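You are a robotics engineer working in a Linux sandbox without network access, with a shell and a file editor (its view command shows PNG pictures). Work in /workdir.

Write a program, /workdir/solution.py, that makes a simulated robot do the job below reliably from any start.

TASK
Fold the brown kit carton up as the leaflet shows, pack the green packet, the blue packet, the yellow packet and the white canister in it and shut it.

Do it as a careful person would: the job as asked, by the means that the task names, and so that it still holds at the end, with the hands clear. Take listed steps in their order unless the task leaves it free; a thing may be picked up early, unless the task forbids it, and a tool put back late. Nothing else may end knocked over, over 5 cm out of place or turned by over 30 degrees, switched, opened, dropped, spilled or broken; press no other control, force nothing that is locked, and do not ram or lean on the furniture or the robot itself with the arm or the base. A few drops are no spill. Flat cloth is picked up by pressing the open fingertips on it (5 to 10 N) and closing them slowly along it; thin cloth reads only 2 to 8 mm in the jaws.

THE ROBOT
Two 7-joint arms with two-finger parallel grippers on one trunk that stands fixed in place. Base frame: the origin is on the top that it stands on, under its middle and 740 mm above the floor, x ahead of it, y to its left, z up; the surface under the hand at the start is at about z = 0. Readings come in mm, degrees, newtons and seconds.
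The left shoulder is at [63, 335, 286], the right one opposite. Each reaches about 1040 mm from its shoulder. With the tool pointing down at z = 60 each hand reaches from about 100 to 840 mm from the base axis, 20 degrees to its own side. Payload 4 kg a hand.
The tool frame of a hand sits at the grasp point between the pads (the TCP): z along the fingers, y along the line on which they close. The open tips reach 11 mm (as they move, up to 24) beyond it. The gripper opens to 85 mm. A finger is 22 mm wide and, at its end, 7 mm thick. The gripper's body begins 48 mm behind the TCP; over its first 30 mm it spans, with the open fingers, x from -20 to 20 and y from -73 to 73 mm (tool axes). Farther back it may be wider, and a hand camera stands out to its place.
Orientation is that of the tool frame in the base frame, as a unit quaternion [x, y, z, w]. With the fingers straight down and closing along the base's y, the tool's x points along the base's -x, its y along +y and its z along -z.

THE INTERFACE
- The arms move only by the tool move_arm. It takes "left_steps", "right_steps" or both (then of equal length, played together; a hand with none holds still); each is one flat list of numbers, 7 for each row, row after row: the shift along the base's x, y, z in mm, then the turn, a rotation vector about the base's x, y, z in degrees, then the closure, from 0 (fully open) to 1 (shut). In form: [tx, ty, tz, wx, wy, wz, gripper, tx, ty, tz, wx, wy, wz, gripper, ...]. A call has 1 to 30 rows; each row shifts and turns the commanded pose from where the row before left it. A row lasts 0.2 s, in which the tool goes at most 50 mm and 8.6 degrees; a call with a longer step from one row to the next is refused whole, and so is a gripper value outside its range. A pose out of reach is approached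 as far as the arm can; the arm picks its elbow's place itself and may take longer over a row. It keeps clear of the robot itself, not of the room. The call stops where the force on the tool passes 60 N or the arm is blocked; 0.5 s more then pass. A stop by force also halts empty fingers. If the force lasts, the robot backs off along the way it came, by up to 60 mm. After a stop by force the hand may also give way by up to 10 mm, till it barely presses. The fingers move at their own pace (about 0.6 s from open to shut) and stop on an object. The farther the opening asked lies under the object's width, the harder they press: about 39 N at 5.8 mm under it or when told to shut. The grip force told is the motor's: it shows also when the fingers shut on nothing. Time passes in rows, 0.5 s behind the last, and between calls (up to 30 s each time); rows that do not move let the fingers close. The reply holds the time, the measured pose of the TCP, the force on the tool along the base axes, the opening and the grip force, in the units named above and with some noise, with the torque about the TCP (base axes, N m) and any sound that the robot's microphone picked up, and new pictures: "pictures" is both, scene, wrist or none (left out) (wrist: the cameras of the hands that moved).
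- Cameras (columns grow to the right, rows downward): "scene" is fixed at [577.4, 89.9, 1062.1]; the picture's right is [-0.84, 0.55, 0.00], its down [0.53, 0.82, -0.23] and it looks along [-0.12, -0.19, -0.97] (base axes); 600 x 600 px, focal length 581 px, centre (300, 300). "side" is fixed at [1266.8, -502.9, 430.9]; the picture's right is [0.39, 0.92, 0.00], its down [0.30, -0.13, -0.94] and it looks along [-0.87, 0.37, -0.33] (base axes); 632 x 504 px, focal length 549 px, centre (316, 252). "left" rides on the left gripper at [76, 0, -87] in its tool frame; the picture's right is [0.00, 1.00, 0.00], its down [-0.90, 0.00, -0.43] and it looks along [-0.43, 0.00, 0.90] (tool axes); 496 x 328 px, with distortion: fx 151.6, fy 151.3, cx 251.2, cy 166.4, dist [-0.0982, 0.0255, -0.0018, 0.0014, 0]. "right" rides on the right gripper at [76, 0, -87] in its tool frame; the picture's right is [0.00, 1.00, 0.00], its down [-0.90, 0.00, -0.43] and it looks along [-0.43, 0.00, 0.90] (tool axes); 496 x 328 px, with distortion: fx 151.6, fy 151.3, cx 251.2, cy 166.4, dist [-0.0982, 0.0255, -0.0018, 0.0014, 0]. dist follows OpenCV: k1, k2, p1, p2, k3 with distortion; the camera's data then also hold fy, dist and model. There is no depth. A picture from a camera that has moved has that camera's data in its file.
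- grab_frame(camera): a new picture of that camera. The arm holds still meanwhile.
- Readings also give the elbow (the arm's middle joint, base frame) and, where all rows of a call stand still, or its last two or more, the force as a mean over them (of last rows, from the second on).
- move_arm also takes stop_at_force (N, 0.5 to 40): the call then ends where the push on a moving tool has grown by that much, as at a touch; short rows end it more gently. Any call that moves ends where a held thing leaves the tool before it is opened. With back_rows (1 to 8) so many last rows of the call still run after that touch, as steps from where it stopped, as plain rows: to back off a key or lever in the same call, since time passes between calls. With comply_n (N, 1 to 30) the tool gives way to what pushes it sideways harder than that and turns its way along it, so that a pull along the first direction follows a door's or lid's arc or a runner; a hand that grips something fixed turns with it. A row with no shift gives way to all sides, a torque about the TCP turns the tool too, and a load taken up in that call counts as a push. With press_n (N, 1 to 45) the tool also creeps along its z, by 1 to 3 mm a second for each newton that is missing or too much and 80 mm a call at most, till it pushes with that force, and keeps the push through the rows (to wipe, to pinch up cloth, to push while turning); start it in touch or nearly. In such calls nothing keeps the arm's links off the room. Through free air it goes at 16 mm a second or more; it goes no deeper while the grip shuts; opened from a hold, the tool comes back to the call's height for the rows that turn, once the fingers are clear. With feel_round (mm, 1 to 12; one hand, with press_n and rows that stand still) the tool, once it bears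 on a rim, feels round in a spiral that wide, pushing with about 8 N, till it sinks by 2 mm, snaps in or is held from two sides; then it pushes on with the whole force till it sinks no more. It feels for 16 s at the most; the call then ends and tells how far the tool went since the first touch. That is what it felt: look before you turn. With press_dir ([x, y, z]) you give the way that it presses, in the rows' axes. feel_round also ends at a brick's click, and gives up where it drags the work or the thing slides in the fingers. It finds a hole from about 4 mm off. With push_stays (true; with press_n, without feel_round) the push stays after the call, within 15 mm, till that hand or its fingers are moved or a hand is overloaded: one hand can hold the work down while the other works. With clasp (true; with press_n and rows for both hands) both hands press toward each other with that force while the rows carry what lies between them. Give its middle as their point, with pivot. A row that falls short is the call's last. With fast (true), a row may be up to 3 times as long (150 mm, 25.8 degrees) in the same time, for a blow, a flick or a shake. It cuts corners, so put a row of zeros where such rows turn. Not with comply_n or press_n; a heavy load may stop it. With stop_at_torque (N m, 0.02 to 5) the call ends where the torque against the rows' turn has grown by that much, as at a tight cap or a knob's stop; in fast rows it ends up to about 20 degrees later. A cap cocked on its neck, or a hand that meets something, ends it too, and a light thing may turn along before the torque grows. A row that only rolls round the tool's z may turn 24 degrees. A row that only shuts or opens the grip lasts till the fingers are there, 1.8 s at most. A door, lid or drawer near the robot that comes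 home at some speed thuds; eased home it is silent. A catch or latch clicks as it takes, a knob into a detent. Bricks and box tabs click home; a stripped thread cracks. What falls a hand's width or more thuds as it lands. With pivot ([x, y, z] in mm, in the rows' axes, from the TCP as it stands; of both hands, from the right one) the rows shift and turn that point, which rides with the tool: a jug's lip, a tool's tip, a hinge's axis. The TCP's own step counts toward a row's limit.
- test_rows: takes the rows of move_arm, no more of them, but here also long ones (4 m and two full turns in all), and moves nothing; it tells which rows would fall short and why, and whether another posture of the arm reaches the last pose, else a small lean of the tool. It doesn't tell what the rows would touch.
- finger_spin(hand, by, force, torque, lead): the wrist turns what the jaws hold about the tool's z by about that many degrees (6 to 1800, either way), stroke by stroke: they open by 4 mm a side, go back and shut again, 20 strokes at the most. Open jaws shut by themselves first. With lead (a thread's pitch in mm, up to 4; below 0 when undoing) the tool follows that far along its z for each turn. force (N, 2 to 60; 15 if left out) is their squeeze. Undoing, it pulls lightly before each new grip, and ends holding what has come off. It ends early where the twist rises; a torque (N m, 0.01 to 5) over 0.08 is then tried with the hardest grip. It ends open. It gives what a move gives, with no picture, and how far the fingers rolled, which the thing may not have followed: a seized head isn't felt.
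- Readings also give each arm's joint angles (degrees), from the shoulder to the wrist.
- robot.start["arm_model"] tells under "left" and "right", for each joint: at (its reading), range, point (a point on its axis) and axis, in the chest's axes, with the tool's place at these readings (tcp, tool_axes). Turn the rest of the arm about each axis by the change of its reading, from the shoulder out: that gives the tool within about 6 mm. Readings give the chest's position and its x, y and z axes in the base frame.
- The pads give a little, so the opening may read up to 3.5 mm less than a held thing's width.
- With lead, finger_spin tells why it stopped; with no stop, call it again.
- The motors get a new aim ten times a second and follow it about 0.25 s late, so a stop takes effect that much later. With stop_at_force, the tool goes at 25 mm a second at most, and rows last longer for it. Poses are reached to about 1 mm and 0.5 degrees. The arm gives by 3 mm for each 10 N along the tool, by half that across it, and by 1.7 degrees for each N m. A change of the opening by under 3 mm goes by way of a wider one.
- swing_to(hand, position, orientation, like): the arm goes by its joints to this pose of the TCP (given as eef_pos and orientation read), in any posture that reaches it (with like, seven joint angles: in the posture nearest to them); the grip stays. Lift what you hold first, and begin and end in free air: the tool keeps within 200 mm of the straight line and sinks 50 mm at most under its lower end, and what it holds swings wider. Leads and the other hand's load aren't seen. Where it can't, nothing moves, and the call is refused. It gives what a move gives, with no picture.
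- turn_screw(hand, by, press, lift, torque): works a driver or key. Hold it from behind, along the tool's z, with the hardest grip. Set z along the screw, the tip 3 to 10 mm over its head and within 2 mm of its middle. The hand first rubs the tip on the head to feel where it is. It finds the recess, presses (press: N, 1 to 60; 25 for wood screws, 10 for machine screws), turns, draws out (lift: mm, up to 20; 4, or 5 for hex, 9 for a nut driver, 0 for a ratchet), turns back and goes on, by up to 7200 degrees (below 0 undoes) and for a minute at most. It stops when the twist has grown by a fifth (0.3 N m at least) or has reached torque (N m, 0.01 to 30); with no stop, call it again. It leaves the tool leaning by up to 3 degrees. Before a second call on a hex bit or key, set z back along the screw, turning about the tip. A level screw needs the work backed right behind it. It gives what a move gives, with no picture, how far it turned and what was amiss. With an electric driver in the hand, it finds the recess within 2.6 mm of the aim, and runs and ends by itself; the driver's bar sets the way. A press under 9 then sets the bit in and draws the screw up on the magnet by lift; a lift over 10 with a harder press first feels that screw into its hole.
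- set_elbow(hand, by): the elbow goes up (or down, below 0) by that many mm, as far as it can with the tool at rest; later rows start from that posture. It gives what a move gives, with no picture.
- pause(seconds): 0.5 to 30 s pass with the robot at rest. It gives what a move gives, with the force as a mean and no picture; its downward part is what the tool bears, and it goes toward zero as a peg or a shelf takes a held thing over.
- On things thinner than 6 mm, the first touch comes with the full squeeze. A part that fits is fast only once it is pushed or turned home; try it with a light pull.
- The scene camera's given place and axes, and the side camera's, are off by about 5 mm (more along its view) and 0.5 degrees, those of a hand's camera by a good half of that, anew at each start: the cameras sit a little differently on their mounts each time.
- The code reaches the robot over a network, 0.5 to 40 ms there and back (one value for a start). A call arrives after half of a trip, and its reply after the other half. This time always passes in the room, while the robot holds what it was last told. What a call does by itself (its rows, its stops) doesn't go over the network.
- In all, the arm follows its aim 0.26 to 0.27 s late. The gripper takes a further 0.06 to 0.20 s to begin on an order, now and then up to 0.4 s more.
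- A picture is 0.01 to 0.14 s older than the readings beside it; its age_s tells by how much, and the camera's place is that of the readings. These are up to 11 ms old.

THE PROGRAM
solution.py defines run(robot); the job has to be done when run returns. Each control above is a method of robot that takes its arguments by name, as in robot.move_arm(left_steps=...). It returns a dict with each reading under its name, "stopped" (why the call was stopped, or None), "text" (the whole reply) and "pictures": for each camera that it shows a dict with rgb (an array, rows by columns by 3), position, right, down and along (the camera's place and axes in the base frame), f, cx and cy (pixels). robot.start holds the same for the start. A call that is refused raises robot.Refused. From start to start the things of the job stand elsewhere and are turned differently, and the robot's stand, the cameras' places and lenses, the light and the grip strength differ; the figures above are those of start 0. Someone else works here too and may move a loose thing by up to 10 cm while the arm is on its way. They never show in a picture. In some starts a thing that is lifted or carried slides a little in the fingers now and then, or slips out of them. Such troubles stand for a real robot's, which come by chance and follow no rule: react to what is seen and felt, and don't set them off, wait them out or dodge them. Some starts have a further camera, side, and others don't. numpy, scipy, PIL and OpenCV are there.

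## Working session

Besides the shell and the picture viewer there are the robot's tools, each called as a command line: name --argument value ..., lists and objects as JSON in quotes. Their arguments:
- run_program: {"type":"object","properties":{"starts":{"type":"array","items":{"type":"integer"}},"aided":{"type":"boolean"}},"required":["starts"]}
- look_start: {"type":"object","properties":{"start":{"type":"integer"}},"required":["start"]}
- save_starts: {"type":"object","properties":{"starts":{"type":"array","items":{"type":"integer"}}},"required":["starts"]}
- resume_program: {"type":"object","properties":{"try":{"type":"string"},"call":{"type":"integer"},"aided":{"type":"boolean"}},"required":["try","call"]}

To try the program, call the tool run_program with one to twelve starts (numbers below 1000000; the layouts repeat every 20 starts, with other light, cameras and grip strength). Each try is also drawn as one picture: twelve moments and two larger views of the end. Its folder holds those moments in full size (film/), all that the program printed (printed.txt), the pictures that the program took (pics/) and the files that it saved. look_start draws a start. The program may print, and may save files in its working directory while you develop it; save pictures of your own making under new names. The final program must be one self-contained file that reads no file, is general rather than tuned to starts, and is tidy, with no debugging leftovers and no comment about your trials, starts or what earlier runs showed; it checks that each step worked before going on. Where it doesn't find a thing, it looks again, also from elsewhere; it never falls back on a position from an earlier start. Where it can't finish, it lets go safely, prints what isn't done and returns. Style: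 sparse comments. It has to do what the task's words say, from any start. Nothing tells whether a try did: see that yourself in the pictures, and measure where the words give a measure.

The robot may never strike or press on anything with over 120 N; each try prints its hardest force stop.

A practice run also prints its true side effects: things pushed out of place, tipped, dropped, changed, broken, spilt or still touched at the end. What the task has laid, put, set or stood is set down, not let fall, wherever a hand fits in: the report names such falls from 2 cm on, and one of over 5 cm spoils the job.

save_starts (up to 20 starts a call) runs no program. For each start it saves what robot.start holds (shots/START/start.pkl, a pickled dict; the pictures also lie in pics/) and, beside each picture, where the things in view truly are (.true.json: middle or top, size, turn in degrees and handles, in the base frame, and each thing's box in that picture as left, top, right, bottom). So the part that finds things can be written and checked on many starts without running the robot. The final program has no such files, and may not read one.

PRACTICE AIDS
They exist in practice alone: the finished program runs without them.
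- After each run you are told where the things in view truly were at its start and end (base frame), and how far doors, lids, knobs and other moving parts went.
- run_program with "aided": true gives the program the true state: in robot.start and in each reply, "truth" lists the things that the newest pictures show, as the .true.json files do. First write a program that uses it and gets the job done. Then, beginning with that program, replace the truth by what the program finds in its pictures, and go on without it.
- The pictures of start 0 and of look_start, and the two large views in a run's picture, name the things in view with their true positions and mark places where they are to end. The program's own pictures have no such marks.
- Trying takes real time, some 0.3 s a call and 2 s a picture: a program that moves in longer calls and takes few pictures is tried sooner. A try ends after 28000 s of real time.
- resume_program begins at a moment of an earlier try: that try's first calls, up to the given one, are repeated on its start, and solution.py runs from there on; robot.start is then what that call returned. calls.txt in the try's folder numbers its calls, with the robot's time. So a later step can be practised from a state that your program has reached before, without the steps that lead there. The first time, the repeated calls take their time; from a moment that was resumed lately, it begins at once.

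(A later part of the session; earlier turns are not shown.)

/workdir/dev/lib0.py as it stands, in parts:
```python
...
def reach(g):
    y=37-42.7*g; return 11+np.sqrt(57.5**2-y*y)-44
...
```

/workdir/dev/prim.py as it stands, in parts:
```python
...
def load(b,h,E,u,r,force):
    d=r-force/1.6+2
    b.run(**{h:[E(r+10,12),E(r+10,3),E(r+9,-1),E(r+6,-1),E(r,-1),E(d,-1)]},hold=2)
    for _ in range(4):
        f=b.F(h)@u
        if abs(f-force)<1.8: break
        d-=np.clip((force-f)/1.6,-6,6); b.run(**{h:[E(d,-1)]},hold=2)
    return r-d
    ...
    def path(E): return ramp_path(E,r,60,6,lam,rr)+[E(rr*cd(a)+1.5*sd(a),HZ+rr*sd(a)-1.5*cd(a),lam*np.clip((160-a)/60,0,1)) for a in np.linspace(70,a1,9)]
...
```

```bash
cd /workdir; for f in e3 e4 e5 e6 e7 e8 e9 e11 e12; do echo "## $f"; cat dev/$f.py; done; cat dev/viz.py; cat tmp/zs.py; cat tmp/mont.py; ls runs
```

```text
## e3
def up(w,z=130): return (A(w[0][0],w[0][1],z+24),w[1],w[2])
def run(robot):
    b=Bot(robot); b.setframe(); sides_ears(b); b.setframe()
    b.run(left=[up(b.cmd['left']+(G,),160)],right=[up(b.cmd['right']+(G,),160)])
    hp=hold_path(b,(-25,0),-X)
    P,E=crack_path(b,(71.5,0),X,103.5,rise=50,pre=9)
    b.swing('left',[up(P[0],160)]+P[:2]+[E(-50,60)]); b.swing('right',[up(hp[0],160)]+hp)
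    b.run(right=hp,hold=2)
    b.run(left=P[:-3],hold=2); b.log('crack'); b.look()
    b.run(left=P[-3:],hold=2); b.log('crack'); b.look()
    r=103.5; m=r*sd(5)-1
    b.run(left=[E(r+5,45),E(r+5,1)]); b.look('rel')
    b.run(left=[E(r*cd(5)-4,1)]+[E(r*cd(a)-4*cd(a),r*sd(a)-m) for a in np.arange(9,46,3)],hold=2); b.log('45','l'); b.look()
    b.run(left=[E(r*cd(a)-4*cd(a),r*sd(a)-m) for a in np.arange(48,91,3)],hold=2); b.log('90','l'); b.look()
    for be0,be1 in((0,30),(30,60),(60,90),(90,120)):
        b.run(left=[E(-38*sd(be)-1.5*cd(be),50.8+38*cd(be)) for be in np.arange(be0+10,be1+1,10)],hold=2); b.log(be1,'l'); b.look('',('side','left'))
    b.pause(5)
    b.run(left=[E(-38,70),E(-20,130)],step=15); b.look('rel',('side','left','scene'))
## e4
def run(robot):
    b=Bot(robot)
    if not RESUME: b.setframe(); sides_ears(b)
    front(b); lock(b)
## e5
def run(robot):
    b=Bot(robot); b.setframe()
    def trial(h,name,hinge,u,r,pre,z0,lamf=lambda z:0):
        b.look('',('scene',)); b.setframe()
        E=edge(b,hinge,u)
        b.run(**{h:[E(r+6,70),E(r+6,12),E(r+6,3),E(r+6,z0),E(r+6,z0),E(r,z0),E(r-pre,z0)]},hold=2)
        def rep():
            T={t['name'][17:]:t for t in b.r.grab_frame(camera='side')['truth']+b.r.grab_frame(camera=h)['truth']}
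            th=T[name]['now']; p,R=b.pose(h); c=b.C.T@(p+R@A(FRONT)-b.o); F=b.F(h); zf=c[2]-HZ
            d=(r-zf*sd(th))/cd(th); hh=zf*cd(th)-d*sd(th)+1.5; lam=np.degrees(np.arcsin(-(b.C.T@R[:,2])@u))
            return f"{th:.0f}:h{hh:.1f},d{(c[:2]-hinge)@u[:2]-d:.1f},F{F@u:.0f}/{F[2]:.0f}"
        out=[rep()]
        for z in(2,5,9,13,None,17,21,25,29):
            if z is None: b.pause(3)
            else: b.run(**{h:[E(np.sqrt(r*r-z*z)-pre,z,lamf(z))]},hold=2)
            out.append(rep())
        print(name,pre,z0,' '.join(out))
        b.run(**{h:[E(r+6,29),E(r+6,90)]})
    hp=hold_path(b,(0,-45),-Y)
    b.swing('left',[edge(b,(0,91.5),Y)(54,180),edge(b,(0,91.5),Y)(54,0)]+hold_path(b,(0,45),Y)[:2]); b.swing('right',[edge(b,(0,-91.5),-Y)(54,180)]+hp[:2])
    b.run(right=hp,hold=2)
    trial('left','right side',A(0,91.5),Y,49.2,7,-.5)
    b.run(left=hold_path(b,(0,45),Y),hold=2); b.run(right=hp[1::-1])
    trial('right','left side',A(0,-91.5),-Y,49.2,7,-1.5)
    b.run(right=hold_path(b,(-200,-20),-Y),hold=2); b.run(left=hold_path(b,(0,45),Y)[1::-1])
    trial('left','right lid wing',A(-200,87),Y,39.5,5,-.5)
    b.run(left=hold_path(b,(-200,20),Y),hold=2); b.run(right=hold_path(b,(-200,-20),-Y)[1::-1])
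    trial('right','left lid wing',A(-200,-87),-Y,39.5,7,-.5,lambda z:-np.degrees(np.arcsin(z/39.5))*.5)
## e6
def run(robot):
    b=Bot(robot); b.refit(); b.run(right=hold_path(b,(-25,0),-X,25)[2::-1]); park(b,'left'); park(b,'right')
    for n in ITEMS:
        pack(b,n); park(b,'left'); park(b,'right')
    carry(b,'left',(290,110),135); park(b,'left'); b.look('',('scene',))
## e7
def run(robot):
    b=Bot(robot); b.refit()
    hold(b,'right',(-195,45),Y,10)
    fold(b,'left',(-203,-87),-Y,39.5,150,3)
    hold(b,'left',(-195,-45),-Y); unhold(b,'right')
    fold(b,'right',(-203,87),Y,39.5,150,3,lam=12); b.look('',('side','scene'))
    unhold(b,'left'); park(b,'right'); hold(b,'left',(-125,0),X,25)
    fold(b,'right',(-254,0),-X,40,172,10); b.look('',('side','scene'))
    unhold(b,'left'); b.look('',('side','scene'))
## e8
def over(E,f,r=112,lam=25): return E(-(r*sd(f)-1.5*cd(f)),50.7+r*cd(f)+1.5*sd(f),lam*np.clip((90-f)/50,0,1))
def run(robot):
    b=Bot(robot); b.refit()
    E=edge(b,(-71.5,0),-X)
    Q=[E(205,170,25)]*2+[E(205,12,25)]*2+[E(172*cd(a),HZ+172*sd(a),25) for a in np.arange(4,91,5)]
    b.run(right=Q[:12]); b.log('39'); b.look()
    b.run(right=Q[12:]); b.log('90'); b.look()
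    b.run(right=[over(E,f) for f in(5,10,15)]); b.log('15'); b.look(); b.pause(3)
    b.run(right=[E(40,170,25),E(110,170,25),E(200,170,25)]); b.look('rel')
    assert b.seen['back wall']>30
    p,R=b.cmd['left']; b.run(left=[(p,R,.6)],hold=3); b.run(left=[(p+Z*80,R,.6)]); park(b,'left'); b.refit(); b.look('free',('side','scene')); assert not b.stops
    b.run(right=[E(200,80,25)]*2+[E(168*cd(a),HZ+168*sd(a),25) for a in np.arange(30,91,5)]); b.log('90','r'); b.look()
    for fs in((10,20,30),(40,50),(55,60),(65,70),(75,80),(85,),(90,)):
        b.run(right=[over(E,f) for f in fs],step=12,hold=2); b.log(fs[-1],'r'); b.look()
    b.pause(5); b.run(right=[E(-112,130)],step=15); b.look('end',('side','scene','right'))
## e9
def lift_back(b):
    V=[[b.W(A(68,0,z),frame(-Z,Y*f),gfor(36)) for z in(100,100,50,32)] for f in(1,-1)]
    P=V[b.prep('left',V)]; b.run(left=P); b.run(left=[(*P[-1][:2],1)],hold=4); b.refit()
    H=A(-71.5,0,HZ)
    def K(t,g,up=0):
        Rt=rot(Y,t); return b.W(H+Rt@(A(-198,88.5,12+up)-H),Rt@lean(-X,25),g)
    b.prep('right',[[K(0,.6,80),K(0,.6),K(45,1)]])
    b.run(right=[K(0,.65,80)]*2+[K(0,.65)]); b.run(right=[K(0,1)],hold=4)
    b.run(right=[K(t,1) for t in range(5,46,5)],hold=2); b.look()
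    b.run(right=[K(45,.65)],hold=3); b.run(right=[K(45,.65,50)]); b.look('rel')
    p,R=b.cmd['left']; b.run(left=[(p,R,.6)],hold=3); b.run(left=[(p+Z*80,R,.6)]); b.refit()
def shut1(b):
    def E(d,z,lam=0): return b.W(A(-71.5-d,25,z),lean(-X,lam),G,[-11,0,24])
    def over(f,r=112,lam=25): return E(-(r*sd(f)-1.5*cd(f)),50.7+r*cd(f)+1.5*sd(f),lam*np.clip((70-f)/50,0,1))
    V=[[b.W(A(67,-82,z),lean(-Y,28,rot(Z,a)@X),1,[-11,7*0,24])  for z in(120,120,65,60,57,54,52,50)] for a in(0,-15,15)]
    P=V[b.prep('left',[v[::7] for v in V])]; b.run(left=P,hold=2); b.log('held','l')
    b.run(right=[E(240,170,25)]*2+[E(240,30,25)]*2+[E(r*cd(a),HZ+r*sd(a),25) for a in np.arange(10,91,5) for r in[np.interp(a,[10,50],[190,168])]]); b.log('90'); b.look()
    for fs in((10,20,30),(40,50),(55,60,65)):
        b.run(right=[over(f) for f in fs],step=12,hold=2); b.log(fs[-1]); b.look()
    b.pause(3); b.run(right=[over(f) for f in(50,35,20,5)]+[E(-10,220)]); b.look('up',('side','scene'))
def run(robot):
    b=Bot(robot); b.refit()
    b.run(left=hold_path(b,(-125,0),X,25)[2::-1]); b.look()
    lift_back(b); shut1(b)
## e11
def run(robot):
    b=Bot(robot); b.refit(); y=-10
    def E(d,z,lam=0): return b.W(A(-71.5-d,y,z),lean(-X,lam),G,[-11,0,24])
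    def over(f,r=112,lam=25): return E(-(r*sd(f)-1.5*cd(f)),50.7+r*cd(f)+1.5*sd(f),lam)
    def Tk(psi,gam,lam=6,rho=26,out=0):
        root=A(-71.5+133.4*cd(psi),y,50.7+133.4*sd(psi)); a=psi-gam
        return b.W(root+rho*A(cd(a),0,sd(a))+(1.5+out)*A(-sd(a),0,cd(a)),rot(X,22)@lean(X,lam),G,[-11,0,24])
    p,R=b.cmd['left']; g=1; p=p+Z*17
    b.run(left=[(p,R,g),(p+b.C@A(30,0,0),R,g),(p+b.C@A(30,0,70),R,g),Tk(25,50,0,out=25),Tk(25,50,0,out=25),Tk(25,50,0),Tk(24,60,0)],hold=2); b.log('over'); b.look()
    b.run(right=[over(50,85),E(5,110,25),E(14,60,20),E(12,35,5),E(4,35,5),E(1,35,5)],step=20,hold=2); b.log('back'); b.look()
    for k in(((23,70),(22,80),(21,90)),((21,100),(21,115)),((17,112),(14,108))):
        b.run(left=[Tk(*a) for a in k],hold=2); b.log(k[-1]); b.look()
    b.run(left=[Tk(14,104,out=12),Tk(14,104,out=12),Tk(14,104,rho=-20,out=12)],step=15); b.look('free')
    L=lambda z:b.W(A(45,y,z+2),rot(X,22)@lean(X,0),G)
    b.run(left=[L(106),L(106),L(85)]); b.run(left=[L(z) for z in(75,68,62,57,54,52,50.5)],hold=3); b.log('down'); b.look()
    b.run(left=[L(120)],right=[E(15,35,5),E(15,120,5)]); b.look('up'); b.pause(20); b.look('end',('side','scene'))
## e12
def lift_back(b):
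    V=[[b.W(A(68,0,z),frame(-Z,Y*f),gfor(36)) for z in(100,100,50,32)] for f in(1,-1)]
    P=V[b.prep('left',V)]; b.run(left=P); b.run(left=[(*P[-1][:2],1)],hold=4); b.refit()
    H=A(-71.5,0,HZ)
    def K(t,g,up=0):
        Rt=rot(Y,t); return b.W(H+Rt@(A(-198,88.5,12+up)-H),Rt@lean(-X,25),g)
    b.prep('right',[[K(0,.6,80),K(0,.6),K(45,1)]])
    b.run(right=[K(0,.65,80)]*2+[K(0,.65)]); b.run(right=[K(0,1)],hold=4)
    b.run(right=[K(t,1) for t in range(5,46,5)],hold=2); b.look()
    b.run(right=[K(45,.65)],hold=3); b.run(right=[K(45,.65,50)]); b.look('rel')
    p,R=b.cmd['left']; b.run(left=[(p,R,.6)],hold=3); b.run(left=[(p+Z*80,R,.6)]); b.refit()

def shut(b):
    def E(d,z,lam=0): return b.W(A(-71.5-d,20,z),lean(-X,lam),G,[-11,0,24])
    def over(f,r=112,lam=25): return E(-(r*sd(f)-1.5*cd(f)),50.7+r*cd(f)+1.5*sd(f),lam*np.clip((90-f)/50,0.6,1))
    V=[[b.W(A(68,-55,z),lean(-Y,25,rot(Z,a)@X),1,[-11,0,24]) for z in(120,120,62,57,54,51,49,47)] for a in(0,-15,15)]
    P=V[b.prep('left',[v[::7] for v in V])]; b.run(left=P,hold=2)
    b.run(right=[E(215,170,25)]*2+[E(215,12,25)]*2+[E(172*cd(a),HZ+172*sd(a),25) for a in np.arange(4,91,5)]); b.look()
    for fs in((10,20,30),(40,),(50,),(60,),(70,),(80,),(85,90,92)):
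        b.run(right=[over(f) for f in fs],step=12,hold=2); b.log(fs[-1],'r'); b.look()
        assert abs(b.F('right')[2])<20
    b.pause(10); b.run(right=[E(-112,130,15)],step=15); b.look('up'); b.run(left=P[:1]); b.pause(20); b.look('end',('side','scene','right'))
def run(robot):
    b=Bot(robot); b.refit()
    hold(b,'right',(-195,45),Y,10)
    fold(b,'left',(-203,-87),-Y,39.5,WING,0)
    hold(b,'left',(-195,-45),-Y); unhold(b,'right')
    fold(b,'right',(-203,87),Y,39.5,WING,0,lam=12)
    unhold(b,'left'); park(b,'right'); hold(b,'left',(-125,0),X,25)
    fold(b,'right',(-254,0),-X,40,172,10); unhold(b,'left'); b.look('',('side','scene'))
    lift_back(b); shut(b)
WING=112
import numpy as np, cv2, pickle, json
A=np.array
def proj(p,P):
    P=np.asarray(P,float); d=P-A(p['position']); z=d@A(p['along']); zz=np.maximum(z,1e-6)
    x=d@A(p['right'])/zz; y=d@A(p['down'])/zz
    ok=z>1
    if 'dist' in p:
        k1,k2,p1,p2,k3=p['dist']; r2=x*x+y*y; ok=ok&(r2<6); r2=np.minimum(r2,6); s=1+k1*r2+k2*r2*r2+k3*r2**3
        x,y=x*s+2*p1*x*y+p2*(r2+2*x*x), y*s+p1*(r2+2*y*y)+2*p2*x*y
    return np.stack([np.where(ok,p['f']*x+p['cx'],-1e4),np.where(ok,p.get('fy',p['f'])*y+p['cy'],-1e4)],-1)
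def rect(p,o,ex,ey,xr,yr,s):
    X,Y=np.meshgrid(np.arange(xr[0],xr[1],1/s),np.arange(yr[1],yr[0],-1/s))
    uv=proj(p,A(o)+X[...,None]*A(ex)+Y[...,None]*A(ey)).astype(np.float32)
    return cv2.remap(np.ascontiguousarray(p['rgb'][...,::-1]),uv[...,0]-.5*0,uv[...,1],cv2.INTER_CUBIC)
def load(f):
    p=json.load(open(f.replace('.png','.json'))); p['rgb']=cv2.imread(f)[...,::-1]; return p
def grid(im,xr,yr,s,st=10):
    im=im.copy()
    for x in range(int(np.ceil(xr[0]/st)*st),xr[1],st):
        u=int((x-xr[0])*s)
        for y in range(int(np.ceil(yr[0]/st)*st),yr[1],st):
            v=int((yr[1]-y)*s); cv2.circle(im,(u,v),2 if x%50==0 and y%50==0 else 0,(255,0,0),-1)
        if x%(2*st)==0: cv2.putText(im,str(x),(u-10,12),0,.35,(0,255,255),1)
    for y in range(int(np.ceil(yr[0]/st)*st),yr[1],st):
        if y%(2*st)==0: cv2.putText(im,str(y),(0,int((yr[1]-y)*s)+4),0,.35,(0,255,255),1)
    return im
import sys,glob,cv2,json,numpy as np
sys.path[:0]=['tmp','dev']; from mont import mont; import viz
def zs(run,cam,P,half,sel,cols=3,px=400):
    fs=sorted(glob.glob(f'runs/{run:03d}*/pics/*_{cam}.png')); fs=[fs[i] for i in sel] if not isinstance(sel,slice) else fs[sel]
    ims=[]
    for f in fs:
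        p=viz.load(f); u,v=viz.proj(p,P); im=cv2.getRectSubPix(cv2.imread(f),(2*half,int(1.5*half)),(float(u),float(v)))
        ims.append(cv2.resize(im,(px,int(px*.75)),interpolation=cv2.INTER_CUBIC))
    mont(ims,'tmp/m.png',cols,1,[f.split('/')[-1] for f in fs])
import cv2,numpy as np,sys
def mont(files,out,cols,scale=1.0,labels=None):
    ims=[cv2.imread(f) if isinstance(f,str) else f for f in files]
    ims=[cv2.resize(i,None,fx=scale,fy=scale,interpolation=cv2.INTER_AREA if scale<1 else cv2.INTER_CUBIC) for i in ims]
    h=max(i.shape[0] for i in ims);w=max(i.shape[1] for i in ims)
    rows=(len(ims)+cols-1)//cols
    M=np.zeros((rows*h,cols*w,3),np.uint8)
    for k,i in enumerate(ims):
        r,c=divmod(k,cols); M[r*h:r*h+i.shape[0],c*w:c*w+i.shape[1]]=i
        cv2.putText(M,str(labels[k] if labels else k),(c*w+3,r*h+15),0,0.5,(0,255,255),1)
    cv2.imwrite(out,M)
if __name__=='__main__':
    mont(sys.argv[4:],sys.argv[1],int(sys.argv[2]),float(sys.argv[3]))
002_start0
003_start5
004_start12
005_start12
006_start12
007_start12
008_start12
009_start12
010_start12
011_start12
012_start18
013_start18
014_start18
015_start18
016_start18
017_start18
018_start18
019_start18
020_start18
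021_start18
022_start18
023_start18
024_start18
025_start18
026_start18
027_start18
028_start18
029_start18
030_start18
031_start18
032_start18
033_start18
034_start18
035_start18
036_start18
037_start18
038_start18
039_start18
040_start18
041_start18
042_start18
```

```bash
cd /workdir; ls shots/18 shots/18/pics; python3 - <<'E'
import json,glob,pickle
t=json.load(open(sorted(glob.glob('shots/18/pics/*scene*.true.json'))[0]))
for x in (t if isinstance(t,list) else t.get('things',t)): print(x)
s=pickle.load(open('shots/18/start.pkl','rb'))
print(s.keys()); print(s['arm_model']['left'])
E
```

```text
shots/18:
pics
start.pkl

shots/18/pics:
000_left.json
000_left.png
000_left.true.json
000_right.json
000_right.png
000_right.true.json
000_scene.json
000_scene.png
000_scene.true.json
000_side.json
000_side.png
000_side.true.json
{'name': 'brown kit carton', 'centre': [407.0, -48.0, 2.0], 'size': [183.0, 143.0, 3.0], 'yaw': 129.0, 'tilt': 0, 'foot_top_z': [0.0, 3.0], 'box': [224, 301, 321, 406]}
{'name': 'green packet', 'centre': [557.0, -217.0, 9.0], 'size': [54.0, 38.0, 18.0], 'yaw': 176.0, 'tilt': 0, 'foot_top_z': [0.0, 18.0], 'box': [304, 246, 327, 267]}
{'name': 'brown kit carton inside', 'top': [405.0, -49.0, 3.0], 'size': [156.0, 106.0], 'yaw': 129.0}
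{'name': 'blue packet', 'centre': [603.0, -136.0, 9.0], 'size': [54.0, 38.0, 18.0], 'yaw': -126.0, 'tilt': 0, 'foot_top_z': [0.0, 18.0], 'box': [261, 245, 289, 268]}
{'name': 'yellow packet', 'centre': [189.0, 29.0, 9.0], 'size': [45.0, 30.0, 18.0], 'yaw': -33.0, 'tilt': 0, 'foot_top_z': [0.0, 18.0], 'box': [270, 449, 288, 474]}
{'name': 'white canister', 'centre': [191.0, 183.0, 9.0], 'size': [30.0, 30.0, 18.0], 'yaw': 89.0, 'tilt': 0, 'foot_top_z': [0.0, 18.0], 'box': [203, 482, 219, 499]}
{'name': 'brown kit carton left back ear', 'centre': [405.0, -198.0, 2.0], 'handles': [[383.0, -203.0, 2.0]], 'moves': 'turns', 'axis': [-0.63, 0.78, 0.0], 'pivot': [427.0, -181.0, 2.0], 'now': 0.0, 'shut_open': [90.0, 0.0], 'box': [320, 312, 350, 341]}
{'name': 'brown kit carton left side', 'centre': [480.0, -138.0, 2.0], 'moves': 'turns', 'axis': [-0.78, -0.63, 0.0], 'pivot': [464.0, -119.0, 2.0], 'now': 0.0, 'shut_open': [90.0, 0.0], 'box': [265, 283, 330, 331]}
{'name': 'brown kit carton left lid wing', 'centre': [325.0, -249.0, 2.0], 'handles': [[325.0, -268.0, 2.0]], 'moves': 'turns', 'axis': [-0.78, -0.63, 0.0], 'pivot': [316.0, -233.0, 2.0], 'now': 0.0, 'shut_open': [90.0, 0.0], 'box': [342, 338, 393, 370]}
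{'name': 'brown kit carton right front ear', 'centre': [410.0, 104.0, 2.0], 'handles': [[430.0, 115.0, 2.0]], 'moves': 'turns', 'axis': [0.63, -0.78, 0.0], 'pivot': [386.0, 86.0, 2.0], 'now': -0.0, 'shut_open': [90.0, 0.0], 'box': [193, 364, 224, 395]}
{'name': 'brown kit carton left front ear', 'centre': [555.0, -77.0, 2.0], 'handles': [[567.0, -55.0, 2.0]], 'moves': 'turns', 'axis': [0.63, -0.78, 0.0], 'pivot': [533.0, -96.0, 2.0], 'now': -0.0, 'shut_open': [90.0, 0.0], 'box': [242, 275, 275, 301]}
{'name': 'brown kit carton back wall', 'centre': [332.0, -108.0, 2.0], 'moves': 'turns', 'axis': [-0.63, 0.78, 0.0], 'pivot': [351.0, -93.0, 2.0], 'now': -0.0, 'shut_open': [90.0, 0.0], 'box': [282, 332, 341, 417]}
{'name': 'brown kit carton inner wall', 'centre': [525.0, 48.0, 2.0], 'handles': [[537.0, 58.0, 2.0]], 'moves': 'turns', 'axis': [0.63, -0.78, 0.0], 'pivot': [506.0, 32.0, 2.0], 'now': -0.0, 'shut_open': [90.0, 0.0], 'box': [184, 282, 241, 361]}
{'name': 'brown kit carton wall top', 'centre': [503.0, 30.0, 2.0], 'moves': 'turns', 'axis': [0.63, -0.78, 0.0], 'pivot': [500.0, 28.0, 2.0], 'now': -0.0, 'shut_open': [90.0, 0.0], 'box': [202, 291, 243, 363]}
{'name': 'brown kit carton front wall', 'centre': [482.0, 13.0, 2.0], 'moves': 'turns', 'axis': [0.63, -0.78, 0.0], 'pivot': [462.0, -3.0, 2.0], 'now': -0.0, 'shut_open': [90.0, 0.0], 'box': [204, 290, 264, 375]}
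{'name': 'brown kit carton right side', 'centre': [334.0, 43.0, 2.0], 'moves': 'turns', 'axis': [0.78, 0.63, 0.0], 'pivot': [349.0, 24.0, 2.0], 'now': 0.0, 'shut_open': [90.0, 0.0], 'box': [214, 376, 280, 426]}
dict_keys(['stopped', 'text', 'time_s', 'left_eef_pos', 'left_orientation', 'left_force', 'left_wrist_torque', 'left_grip_width', 'left_gripper_force', 'left_joint angles', 'left_elbow', 'right_eef_pos', 'right_orientation', 'right_force', 'right_wrist_torque', 'right_grip_width', 'right_gripper_force', 'right_joint angles', 'right_elbow', 'chest position', 'chest axes', 'pictures', 'arm_model'])
{'at': [-0.18, 19.66, -38.58, 81.97, 12.22, 82.59, 141.67], 'range': [[-175.0, 175.0], [-126.0, 126.0], [-175.0, 175.0], [2.0, 145.0], [-175.0, 175.0], [-117.0, 117.0], [-175.0, 175.0]], 'point': [[60.0, 330.0, -128.3], [60.0, 335.4, 0.0], [130.7, 342.0, 198.2], [197.8, 337.2, 397.6], [356.2, 204.0, 372.1], [438.5, 138.8, 358.4], [438.4, 138.6, 191.0]], 'axis': [[0.0, 0.0, -1.0], [-0.0032, 1.0, 0.0], [0.3364, 0.0011, 0.9417], [0.5847, 0.7836, -0.2098], [0.778, -0.615, -0.1289], [0.6201, 0.7845, 0.0], [0.0, 0.0, -1.0]], 'slides': [False, False, False, False, False, False, False], 'tcp': [438.4, 138.6, 48.9], 'tool_axes': [[-1.0, 0.0, 0.0], [0.0, 1.0, 0.0], [0.0, 0.0, -1.0]]}
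```

```bash
cd /workdir; python3 tmp/mont.py tmp/m.png 5 0.62 $(for i in $(seq 0 19); do echo shots/$i/pics/000_scene.png; done)
```

```text
(no output)
```

View /workdir/tmp/m.png

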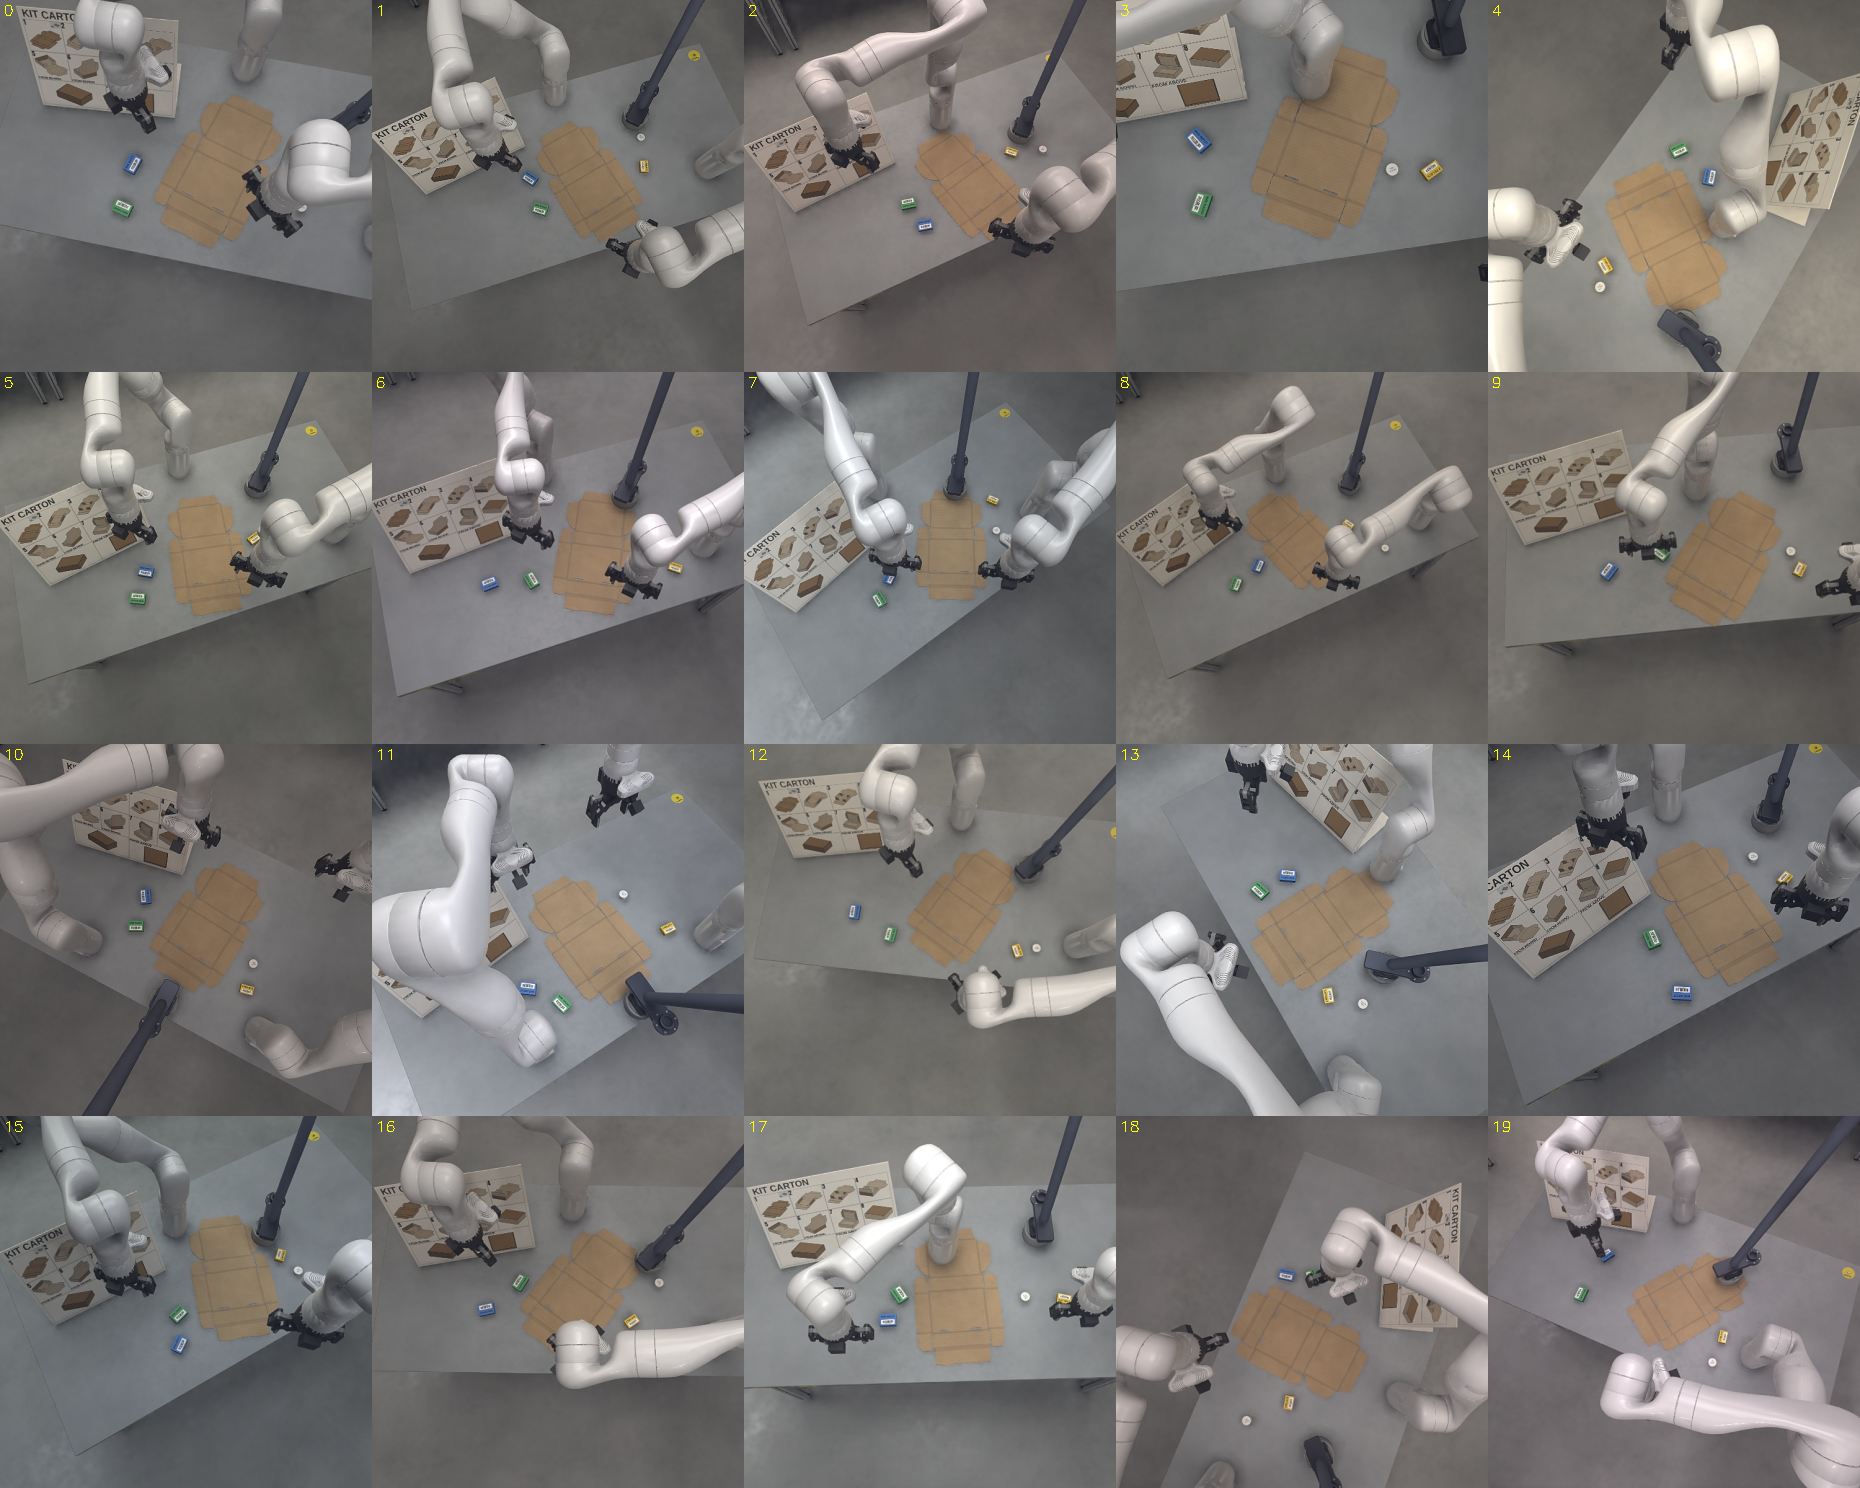

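```bash
mkdir -p /workdir/src && cd /workdir && cat > src/p1_geo.py <<'E'
"""Fold the kit carton up, pack the three packets and the canister in it and shut it.

Lengths are in mm and angles in degrees. The carton's frame lies in the middle of its base,
with x toward the front wall and z up.
"""
import itertools
import re
from collections import namedtuple

import cv2
import numpy as np
from scipy.optimize import least_squares
from scipy.spatial.transform import Rotation

X, Y, Z = np.eye(3)
HANDS = ("left", "right")
SIGNS = (1, -1)


class Setback(Exception):
    """A step did not work, and may be tried again."""


class GiveUp(Exception):
    """The job cannot be finished."""


# ---------------------------------------------------------------- geometry

def vec(*values):
    return np.array(values, float)


def sin(deg):
    return np.sin(np.radians(deg))


def cos(deg):
    return np.cos(np.radians(deg))


def atan(y, x):
    return np.degrees(np.arctan2(y, x))


def wrap(deg):
    return (deg + 180) % 360 - 180


def norm(v):
    return np.linalg.norm(v, axis=-1)


def turn(axis, deg):
    """Rotation about a unit axis; deg may be an array."""
    k = np.cross(np.eye(3), axis)
    deg = np.asarray(deg, float)[..., None, None]
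    return np.eye(3) + sin(deg) * k + (1 - cos(deg)) * (k @ k)


def pose(rotation, point):
    T = np.eye(4)
    T[:3, :3], T[:3, 3] = rotation, point
    return T


def shift(offset):
    return pose(np.eye(3), offset)


def about(point, axis, deg):
    rotation = turn(axis, deg)
    return pose(rotation, point - rotation @ point)


def on_table(x, y, yaw):
    return pose(turn(Z, yaw), (x, y, 0))


def apply(T, points):
    return np.asarray(points, float) @ T[:3, :3].T + T[:3, 3]


def at_height(points, z):
    return np.column_stack([np.asarray(points, float)[:, :2], np.full(len(points), z)])


def rectangle(x0, x1, y0, y1):
    return vec((x0, y0), (x1, y0), (x1, y1), (x0, y1))


def hull(points):
    return cv2.convexHull(np.asarray(points, np.float32)[:, :2].copy())[:, 0].astype(float)


def outside(polygon, points):
    """Distance of points from a convex, anticlockwise polygon; negative inside."""
    along = np.roll(polygon, -1, 0) - polygon
    d = np.asarray(points, float)[..., None, :2] - polygon
    t = np.clip((d * along).sum(-1) / (along * along).sum(-1), 0, 1)
    within = (along[:, 0] * d[..., 1] - along[:, 1] * d[..., 0] >= 0).all(-1)
    return np.where(within, -1, 1) * norm(d - t[..., None] * along).min(-1)


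# ---------------------------------------------------------------- the carton and the things

CARD, CREASE_Z, WALL = 3.1, 1.6, 49.2
Panel = namedtuple("Panel", "parent crease out outline")


def cut_blank():
    def across(*half):
        return list(half) + [(x, -y) for x, y in half[::-1]]

    panels = {
        "base": (None, (0, 0), X, across((71.5, 91.5), (-71.5, 91.5))),
        "front": ("base", (71.5, 0), X, across((120.7, 93), (71.5, 93))),
        "top": ("front", (120.7, 0), X, across((127.5, 90), (120.7, 90))),
        "inner": ("top", (127.5, 0), X, across((175, 38), (178, 39), (178, 67), (175, 68), (175, 87), (127.5, 90))),
        "back": ("base", (-71.5, 0), -X, across((-71.5, 93), (-120.6, 93))),
        "lid": ("back", (-120.6, 0), -X, across((-120.6, 87), (-254, 87))),
        "flap": ("lid", (-254, 0), -X, across((-254, 82), (-294.5, 70))),
    }
    wing = (-126.5, 87), (-130, 97), (-138, 106), (-150, 115.5), (-171.5, 127), (-231, 127.5), (-245.5, 87)
    for s in SIGNS:
        panels["side", s] = ("base", (0, s * 91.5), s * Y, rectangle(-68.3, 68.3, s * 91.5, s * 140.7))
        panels["wing", s] = ("lid", (-203, s * 87), s * Y, [(x, s * y) for x, y in wing])
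        for end, tip in ((1, 126), (-1, 123.7)):
            ear = (68.3, 95.5), (tip, 95.5), (tip, 128.5), (tip - 18, 138), (68.3, 138)
            panels["ear", end, s] = (("side", s), (end * 68.3, s * 117), end * X, [(end * x, s * y) for x, y in ear])
    return {name: Panel(parent, vec(*crease, CREASE_Z), out, vec(*outline))
            for name, (parent, crease, out, outline) in panels.items()}


PANELS = cut_blank()


class Carton:
    """Where the carton lies and how far each crease is bent."""

    def __init__(self, place, bends=()):
        self.place = vec(*place)
        self.bends = {**dict.fromkeys(PANELS, 0.0), **dict(bends)}
        self.frame = on_table(*place)

    def moved(self, place):
        return Carton(place, self.bends)

    def bent(self, bends):
        return Carton(self.place, {**self.bends, **bends})

    def panel_frames(self):
        frames = {None: self.frame}
        for name, p in PANELS.items():
            frames[name] = frames[p.parent] @ about(p.crease, (p.out[1], -p.out[0], 0), self.bends[name])
        return frames

    def slabs(self):
        """For each panel, the corners of its lower and its upper face."""
        frames = self.panel_frames()
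        return {name: np.stack([apply(frames[name], at_height(p.outline, z)) for z in (0.1, CARD)])
                for name, p in PANELS.items()}

    def corners(self):
        return np.vstack([slab[1] for slab in self.slabs().values()])


THING_HEIGHT = 18
Thing = namedtuple("Thing", "length width slot")
THINGS = {
    "green packet": Thing(54, 38, (-30, 29)),
    "blue packet": Thing(54, 38, (-30, -29)),
    "yellow packet": Thing(45, 30, (27, 29)),
    "white canister": Thing(30, 30, (27, -29)),
}

# The leaflet is a slanted board on a stand; it faces its frame's -y.
BOARD = vec((-210, -96, 0), (210, -96, 0), (210, 45, 265), (-210, 45, 265))
STAND = rectangle(-210, 210, -96, 96)


def leaflet_distance(leaflet, points):
    x, y, z = np.moveaxis(apply(np.linalg.inv(leaflet), points), -1, 0)
    faces = np.stack([np.abs(x) - 210, -0.883 * (y + 96) + 0.470 * z, y - 96, z - 265], -1)
    return np.where(faces.max(-1) > 0, norm(np.maximum(faces, 0)), faces.max(-1))
E
cat > src/p2_arm.py <<'E'


# ---------------------------------------------------------------- the arms

UPPER_ARM, FOREARM, HAND = 421.0, 314.4, 311.0
TIP = 24.0
SWIVELS = vec(0, 25, -25, 50, -50)
HAND_BALLS = vec(
    (0, 0, 10, 14), (0, 25, -30, 18), (0, -25, -30, 18), (0, 45, -60, 25), (0, -45, -60, 25), (0, 0, -90, 42),
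    (0, 0, -140, 46), (0, 0, -200, 46), (0, 0, -260, 46), (78, 0, -90, 24), (58, 28, -152, 22), (58, -28, -152, 22),
    (-48, 0, -115, 26))
FOREARM_AT, UPPER_ARM_AT = np.linspace(0, 1, 5)[:, None], np.linspace(0.2, 0.8, 4)[:, None]
RADII = np.r_[HAND_BALLS[:, 3], [50] * len(FOREARM_AT), [55] * len(UPPER_ARM_AT)]
MAST = vec(*[(0, 0, z, max(50, 20 + 0.25 * z)) for z in (30, 100, 180, 280, 400, 550, 700)])


class Arm:
    """A shoulder-elbow-wrist arm. Its angles q are the joint readings with like signs on both sides."""

    def __init__(self, start, hand):
        self.side = 1 if hand == "left" else -1
        self.signs = vec(-self.side, 1, self.side, 1, self.side, 1, self.side)
        joints = vec(*start["arm_model"][hand]["point"]) + start["chest position"]
        self.shoulder = vec(*joints[0, :2], joints[1, 2])
        self.column = vec(*[(*self.shoulder[:2], z, 55) for z in np.linspace(30, self.shoulder[2], 5)])

    def solve(self, T, swivel):
        """Angles for poses T with the third joint at swivel; NaN where they are out of reach."""
        R = T[..., :3, :3]
        d = T[..., :3, 3] - HAND * R[..., 2] - self.shoulder
        with np.errstate(invalid="ignore"):
            q4 = np.degrees(np.arccos((norm(d) ** 2 - UPPER_ARM ** 2 - FOREARM ** 2) / (2 * UPPER_ARM * FOREARM)))
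            aside = FOREARM * sin(q4) * sin(swivel)
            ahead = np.sqrt(norm(d[..., :2]) ** 2 - aside ** 2)
        q1 = wrap(atan(d[..., 1], d[..., 0]) - atan(aside, ahead))
        q2 = atan(ahead, d[..., 2]) - atan(FOREARM * sin(q4) * cos(swivel), UPPER_ARM + FOREARM * cos(q4))
        W = np.swapaxes(turn(Z, q1) @ turn(Y, q2) @ turn(Z, swivel) @ turn(Y, q4), -1, -2) @ R
        wrist = (atan(W[..., 1, 2], W[..., 0, 2]), atan(norm(W[..., :2, 2]), W[..., 2, 2]),
                 atan(-W[..., 2, 1], W[..., 2, 0]))
        return np.stack(np.broadcast_arrays(q1, q2, swivel, q4, *wrist), -1)

    def links(self, q):
        """Elbow, wrist, tool point and tool axes."""
        q = np.moveaxis(q, -1, 0)
        upper = turn(Z, q[0]) @ turn(Y, q[1])
        fore = upper @ turn(Z, q[2]) @ turn(Y, q[3])
        axes = fore @ turn(Z, q[4]) @ turn(Y, q[5]) @ turn(Z, q[6] + 180)
        elbow = self.shoulder + UPPER_ARM * upper[..., 2]
        wrist = elbow + FOREARM * fore[..., 2]
        return elbow, wrist, wrist + HAND * axes[..., 2], axes

    def balls(self, q):
        """Centres of the balls that stand for hand, forearm and upper arm."""
        elbow, wrist, point, axes = self.links(q)
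        elbow, wrist, point = elbow[..., None, :], wrist[..., None, :], point[..., None, :]
        return np.concatenate([point + HAND_BALLS[:, :3] @ np.swapaxes(axes, -1, -2),
                               wrist + FOREARM_AT * (elbow - wrist),
                               elbow + UPPER_ARM_AT * (self.shoulder - elbow)], -2)


def joint_margin(q):
    low, high = vec(-175, -126, -175, 8, -175, 0, -175), vec(175, 126, 175, 145, 175, 117, 175)
    return np.minimum(q - low, high - q).min(-1)


def ball_gap(a, radii_a, b, radii_b):
    squares = (a * a).sum(-1)[..., :, None] + (b * b).sum(-1)[..., None, :] - 2 * a @ np.swapaxes(b, -1, -2)
    return (np.sqrt(np.maximum(squares, 0)) - radii_a[:, None] - radii_b).min((-1, -2))


Way = namedtuple("Way", "score hand index q")


class Planner:
    """Rates paths by their room: degrees from the joint limits or mm from obstacles, whichever is less."""

    ENOUGH = 28

    def __init__(self, start):
        self.arms = {hand: Arm(start, hand) for hand in HANDS}
        self.fixed = np.vstack([MAST] + [arm.column for arm in self.arms.values()])
        self.leaflet = None

    def room(self, balls):
        room = ball_gap(balls[..., :-2, :], RADII[:-2], self.fixed[:, :3], self.fixed[:, 3])
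        if self.leaflet is not None:
            room = np.minimum(room, (leaflet_distance(self.leaflet, balls) - RADII).min(-1) - 10)
        return room

    def rate(self, hand, paths, beside=None):
        """Score, angles and balls of each path (an array of poses) in its best posture."""
        arm = self.arms[hand]
        q = arm.solve(paths[:, None], SWIVELS[:, None])
        balls = arm.balls(q)
        room = np.minimum(joint_margin(q), self.room(balls))
        if beside is not None:
            room = np.minimum(room, ball_gap(balls, RADII, beside, RADII))
        room = np.nan_to_num(room, nan=-99).min(-1)
        room[(np.abs(np.diff(q, axis=2)) > 150).any((2, 3))] = -99
        score = np.minimum(room, self.ENOUGH) - 0.05 * np.abs(SWIVELS) + 0.02 * arm.side * -SWIVELS
        best = np.arange(len(paths)), score.argmax(1)
        return score[best], q[best], balls[best]

    def one_hand(self, paths, beside=None):
        ways = []
        for hand in HANDS:
            score, q, _ = self.rate(hand, paths, beside and beside[hand])
            score = score - 0.01 * np.nan_to_num(np.abs(q[:, :, [0, 6]]).max(1).sum(-1))
            i = score.argmax()
            ways.append(Way(score[i], hand, i, q[i]))
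        return max(ways, key=lambda way: way.score)

    def two_hands(self, holds, works):
        """The best pairing of a holding path with a working path; earlier paths are preferred."""
        pairs = []
        for holder, worker in (HANDS, HANDS[::-1]):
            (hold_score, hold_q, a), (work_score, work_q, b) = self.rate(holder, holds), self.rate(worker, works)
            score = np.minimum.outer(hold_score, work_score)
            i, j = np.nonzero(score >= 0)
            if len(i):
                gap = ball_gap(a[i][:, :, None], RADII, b[j][:, None], RADII).min((1, 2))
                score[i, j] = np.minimum(score[i, j], 2 * gap + 10)
            score -= np.add.outer(np.linspace(0, 3, len(holds)), np.linspace(0, 3, len(works)))
            i, j = np.unravel_index(score.argmax(), score.shape)
            pairs.append((Way(score[i, j], holder, i, hold_q[i]), Way(score[i, j], worker, j, work_q[j])))
        return max(pairs, key=lambda pair: pair[0].score)
E
cat > dev/lay.py <<'E'
import json,glob,pickle,numpy as np
def layout(i):
    T={}
    for f in sorted(glob.glob(f'/workdir/shots/{i}/pics/*.true.json')):
        t=json.load(open(f))
        for x in (t if isinstance(t,list) else t.get('things',t)): T[x['name']]=x
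    s=pickle.load(open(f'/workdir/shots/{i}/start.pkl','rb'))
    return s,T
def lib(*mods):
    g={}
    for m in mods: exec(compile(open(f'/workdir/src/{m}.py').read(),m,'exec'),g)
    return g
E
python3 - <<'E'
import sys; sys.path.insert(0,'dev'); from lay import *
globals().update(lib('p1_geo','p2_arm'))
np.set_printoptions(precision=1,suppress=True,linewidth=200)
for i in (0,7,18):
    s,T=layout(i)
    for h in HANDS:
        a=Arm(s,h); q=a.signs*s[h+'_joint angles']; e,w,p,R=a.links(q)
        R0=Rotation.from_quat(s[h+'_orientation']).as_matrix()
        print(h,a.shoulder,p-s[h+'_eef_pos'],e-s[h+'_elbow'],np.degrees(Rotation.from_matrix(R@R0.T).as_rotvec()),a.solve(pose(R0,s[h+'_eef_pos']),q[2])-q)
for i in range(20):
    s,T=layout(i); k=[n for n in T if 'carton' not in n and 'packet' not in n and 'canister' not in n]
    print(i,T['brown kit carton']['centre'][:2],T['brown kit carton']['yaw']-90,[(n,T[n]['centre'],T[n]['yaw']) for n in k])
E
```

```text
left [ 59.9 330.  285.9] [ 3.2 -0.5 -1.7] [-2.6 -5.7  1.6] [0.1 0.  0. ] [-0.1 -0.5  0.   0.3 -0.2  0.1 -0.1]
right [  59.9 -330.   285.9] [14.1  1.5 -9.1] [ 9.1  7.7 -4.5] [ 0.  -0.   0.1] [-1.9 -3.1  0.   1.4  3.  -0.9 -1.4]
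left [ 59.9 330.  285.5] [ 7.8 -0.4 -3.4] [ 3.  -5.5  0.9] [-0.  -0.1  0.1] [ 0.1 -1.2  0.   0.8 -0.8  0.2  0.3]
right [  59.9 -330.   285.5] [ 7.1  1.1 -4.3] [ 2.3  9.  -1.3] [-0. -0. -0.] [-0.1 -1.2  0.   0.7  0.7  0.2 -0.2]
left [ 59.9 329.9 285.9] [ 7.4 -1.7 -4.3] [ 4.  -5.1 -1. ] [ 0.   0.1 -0. ] [ 0.3 -1.3  0.   0.8 -0.7  0.2  0.2]
right [  59.9 -330.1  285.9] [11.2  0.6 -7.4] [ 7.2  7.1 -0.9] [ 0.1  0.  -0.1] [-1.  -2.2  0.   1.2  1.8 -0.1 -0.8]
0 [366.0, -76.0] 29.0 []
1 [340.0, -9.0] 59.0 []
2 [309.0, -87.0] 58.0 []
3 [258.0, -338.0] -28.0 []
4 [237.0, -229.0] -31.0 []
5 [388.0, -31.0] 35.0 []
6 [297.0, 15.0] 19.0 []
7 [297.0, 30.0] 9.0 []
8 [346.0, -87.0] 64.0 []
9 [360.0, -290.0] -36.0 []
10 [252.0, -12.0] -186.0 []
11 [223.0, 7.0] -176.0 []
12 [335.0, -37.0] 14.0 []
13 [252.0, -54.0] 48.0 []
14 [400.0, -47.0] 46.0 []
15 [239.0, -58.0] 24.0 []
16 [303.0, -81.0] 9.0 []
17 [269.0, -285.0] 3.0 []
18 [407.0, -48.0] 39.0 []
19 [243.0, 40.0] 9.0 []
```

```bash
cd /workdir; python3 - <<'E'
import sys; sys.path.insert(0,'dev'); from lay import *
for i in (0,3,18):
    s,T=layout(i); print([ (n,t) for n,t in T.items() if not n.startswith('brown') and 'packet' not in n and 'canister' not in n])
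print([i for i in range(20) if not any('leaf' in n for n in layout(i)[1])])
E
grep -n "leaflet" runs/042*/* 2>/dev/null | head -5 | cut -c1-300; ls runs/042*
```

```text
[('carton leaflet', {'name': 'carton leaflet', 'centre': [444.0, -523.0, 133.0], 'size': [420.0, 193.0, 265.0], 'yaw': 140.0, 'tilt': 0, 'foot_top_z': [0.0, 265.0], 'box': [0, 157, 213, 452]})]
[('carton leaflet', {'name': 'carton leaflet', 'centre': [-7.0, -706.0, 133.0], 'size': [420.0, 193.0, 265.0], 'yaw': 93.0, 'tilt': 0, 'foot_top_z': [0.0, 265.0], 'box': [0, 171, 241, 380]})]
[]
[4, 7, 9, 12, 17, 18]
calls.txt
film
film.png
pics
printed.txt
solution.py
state.pkl
```

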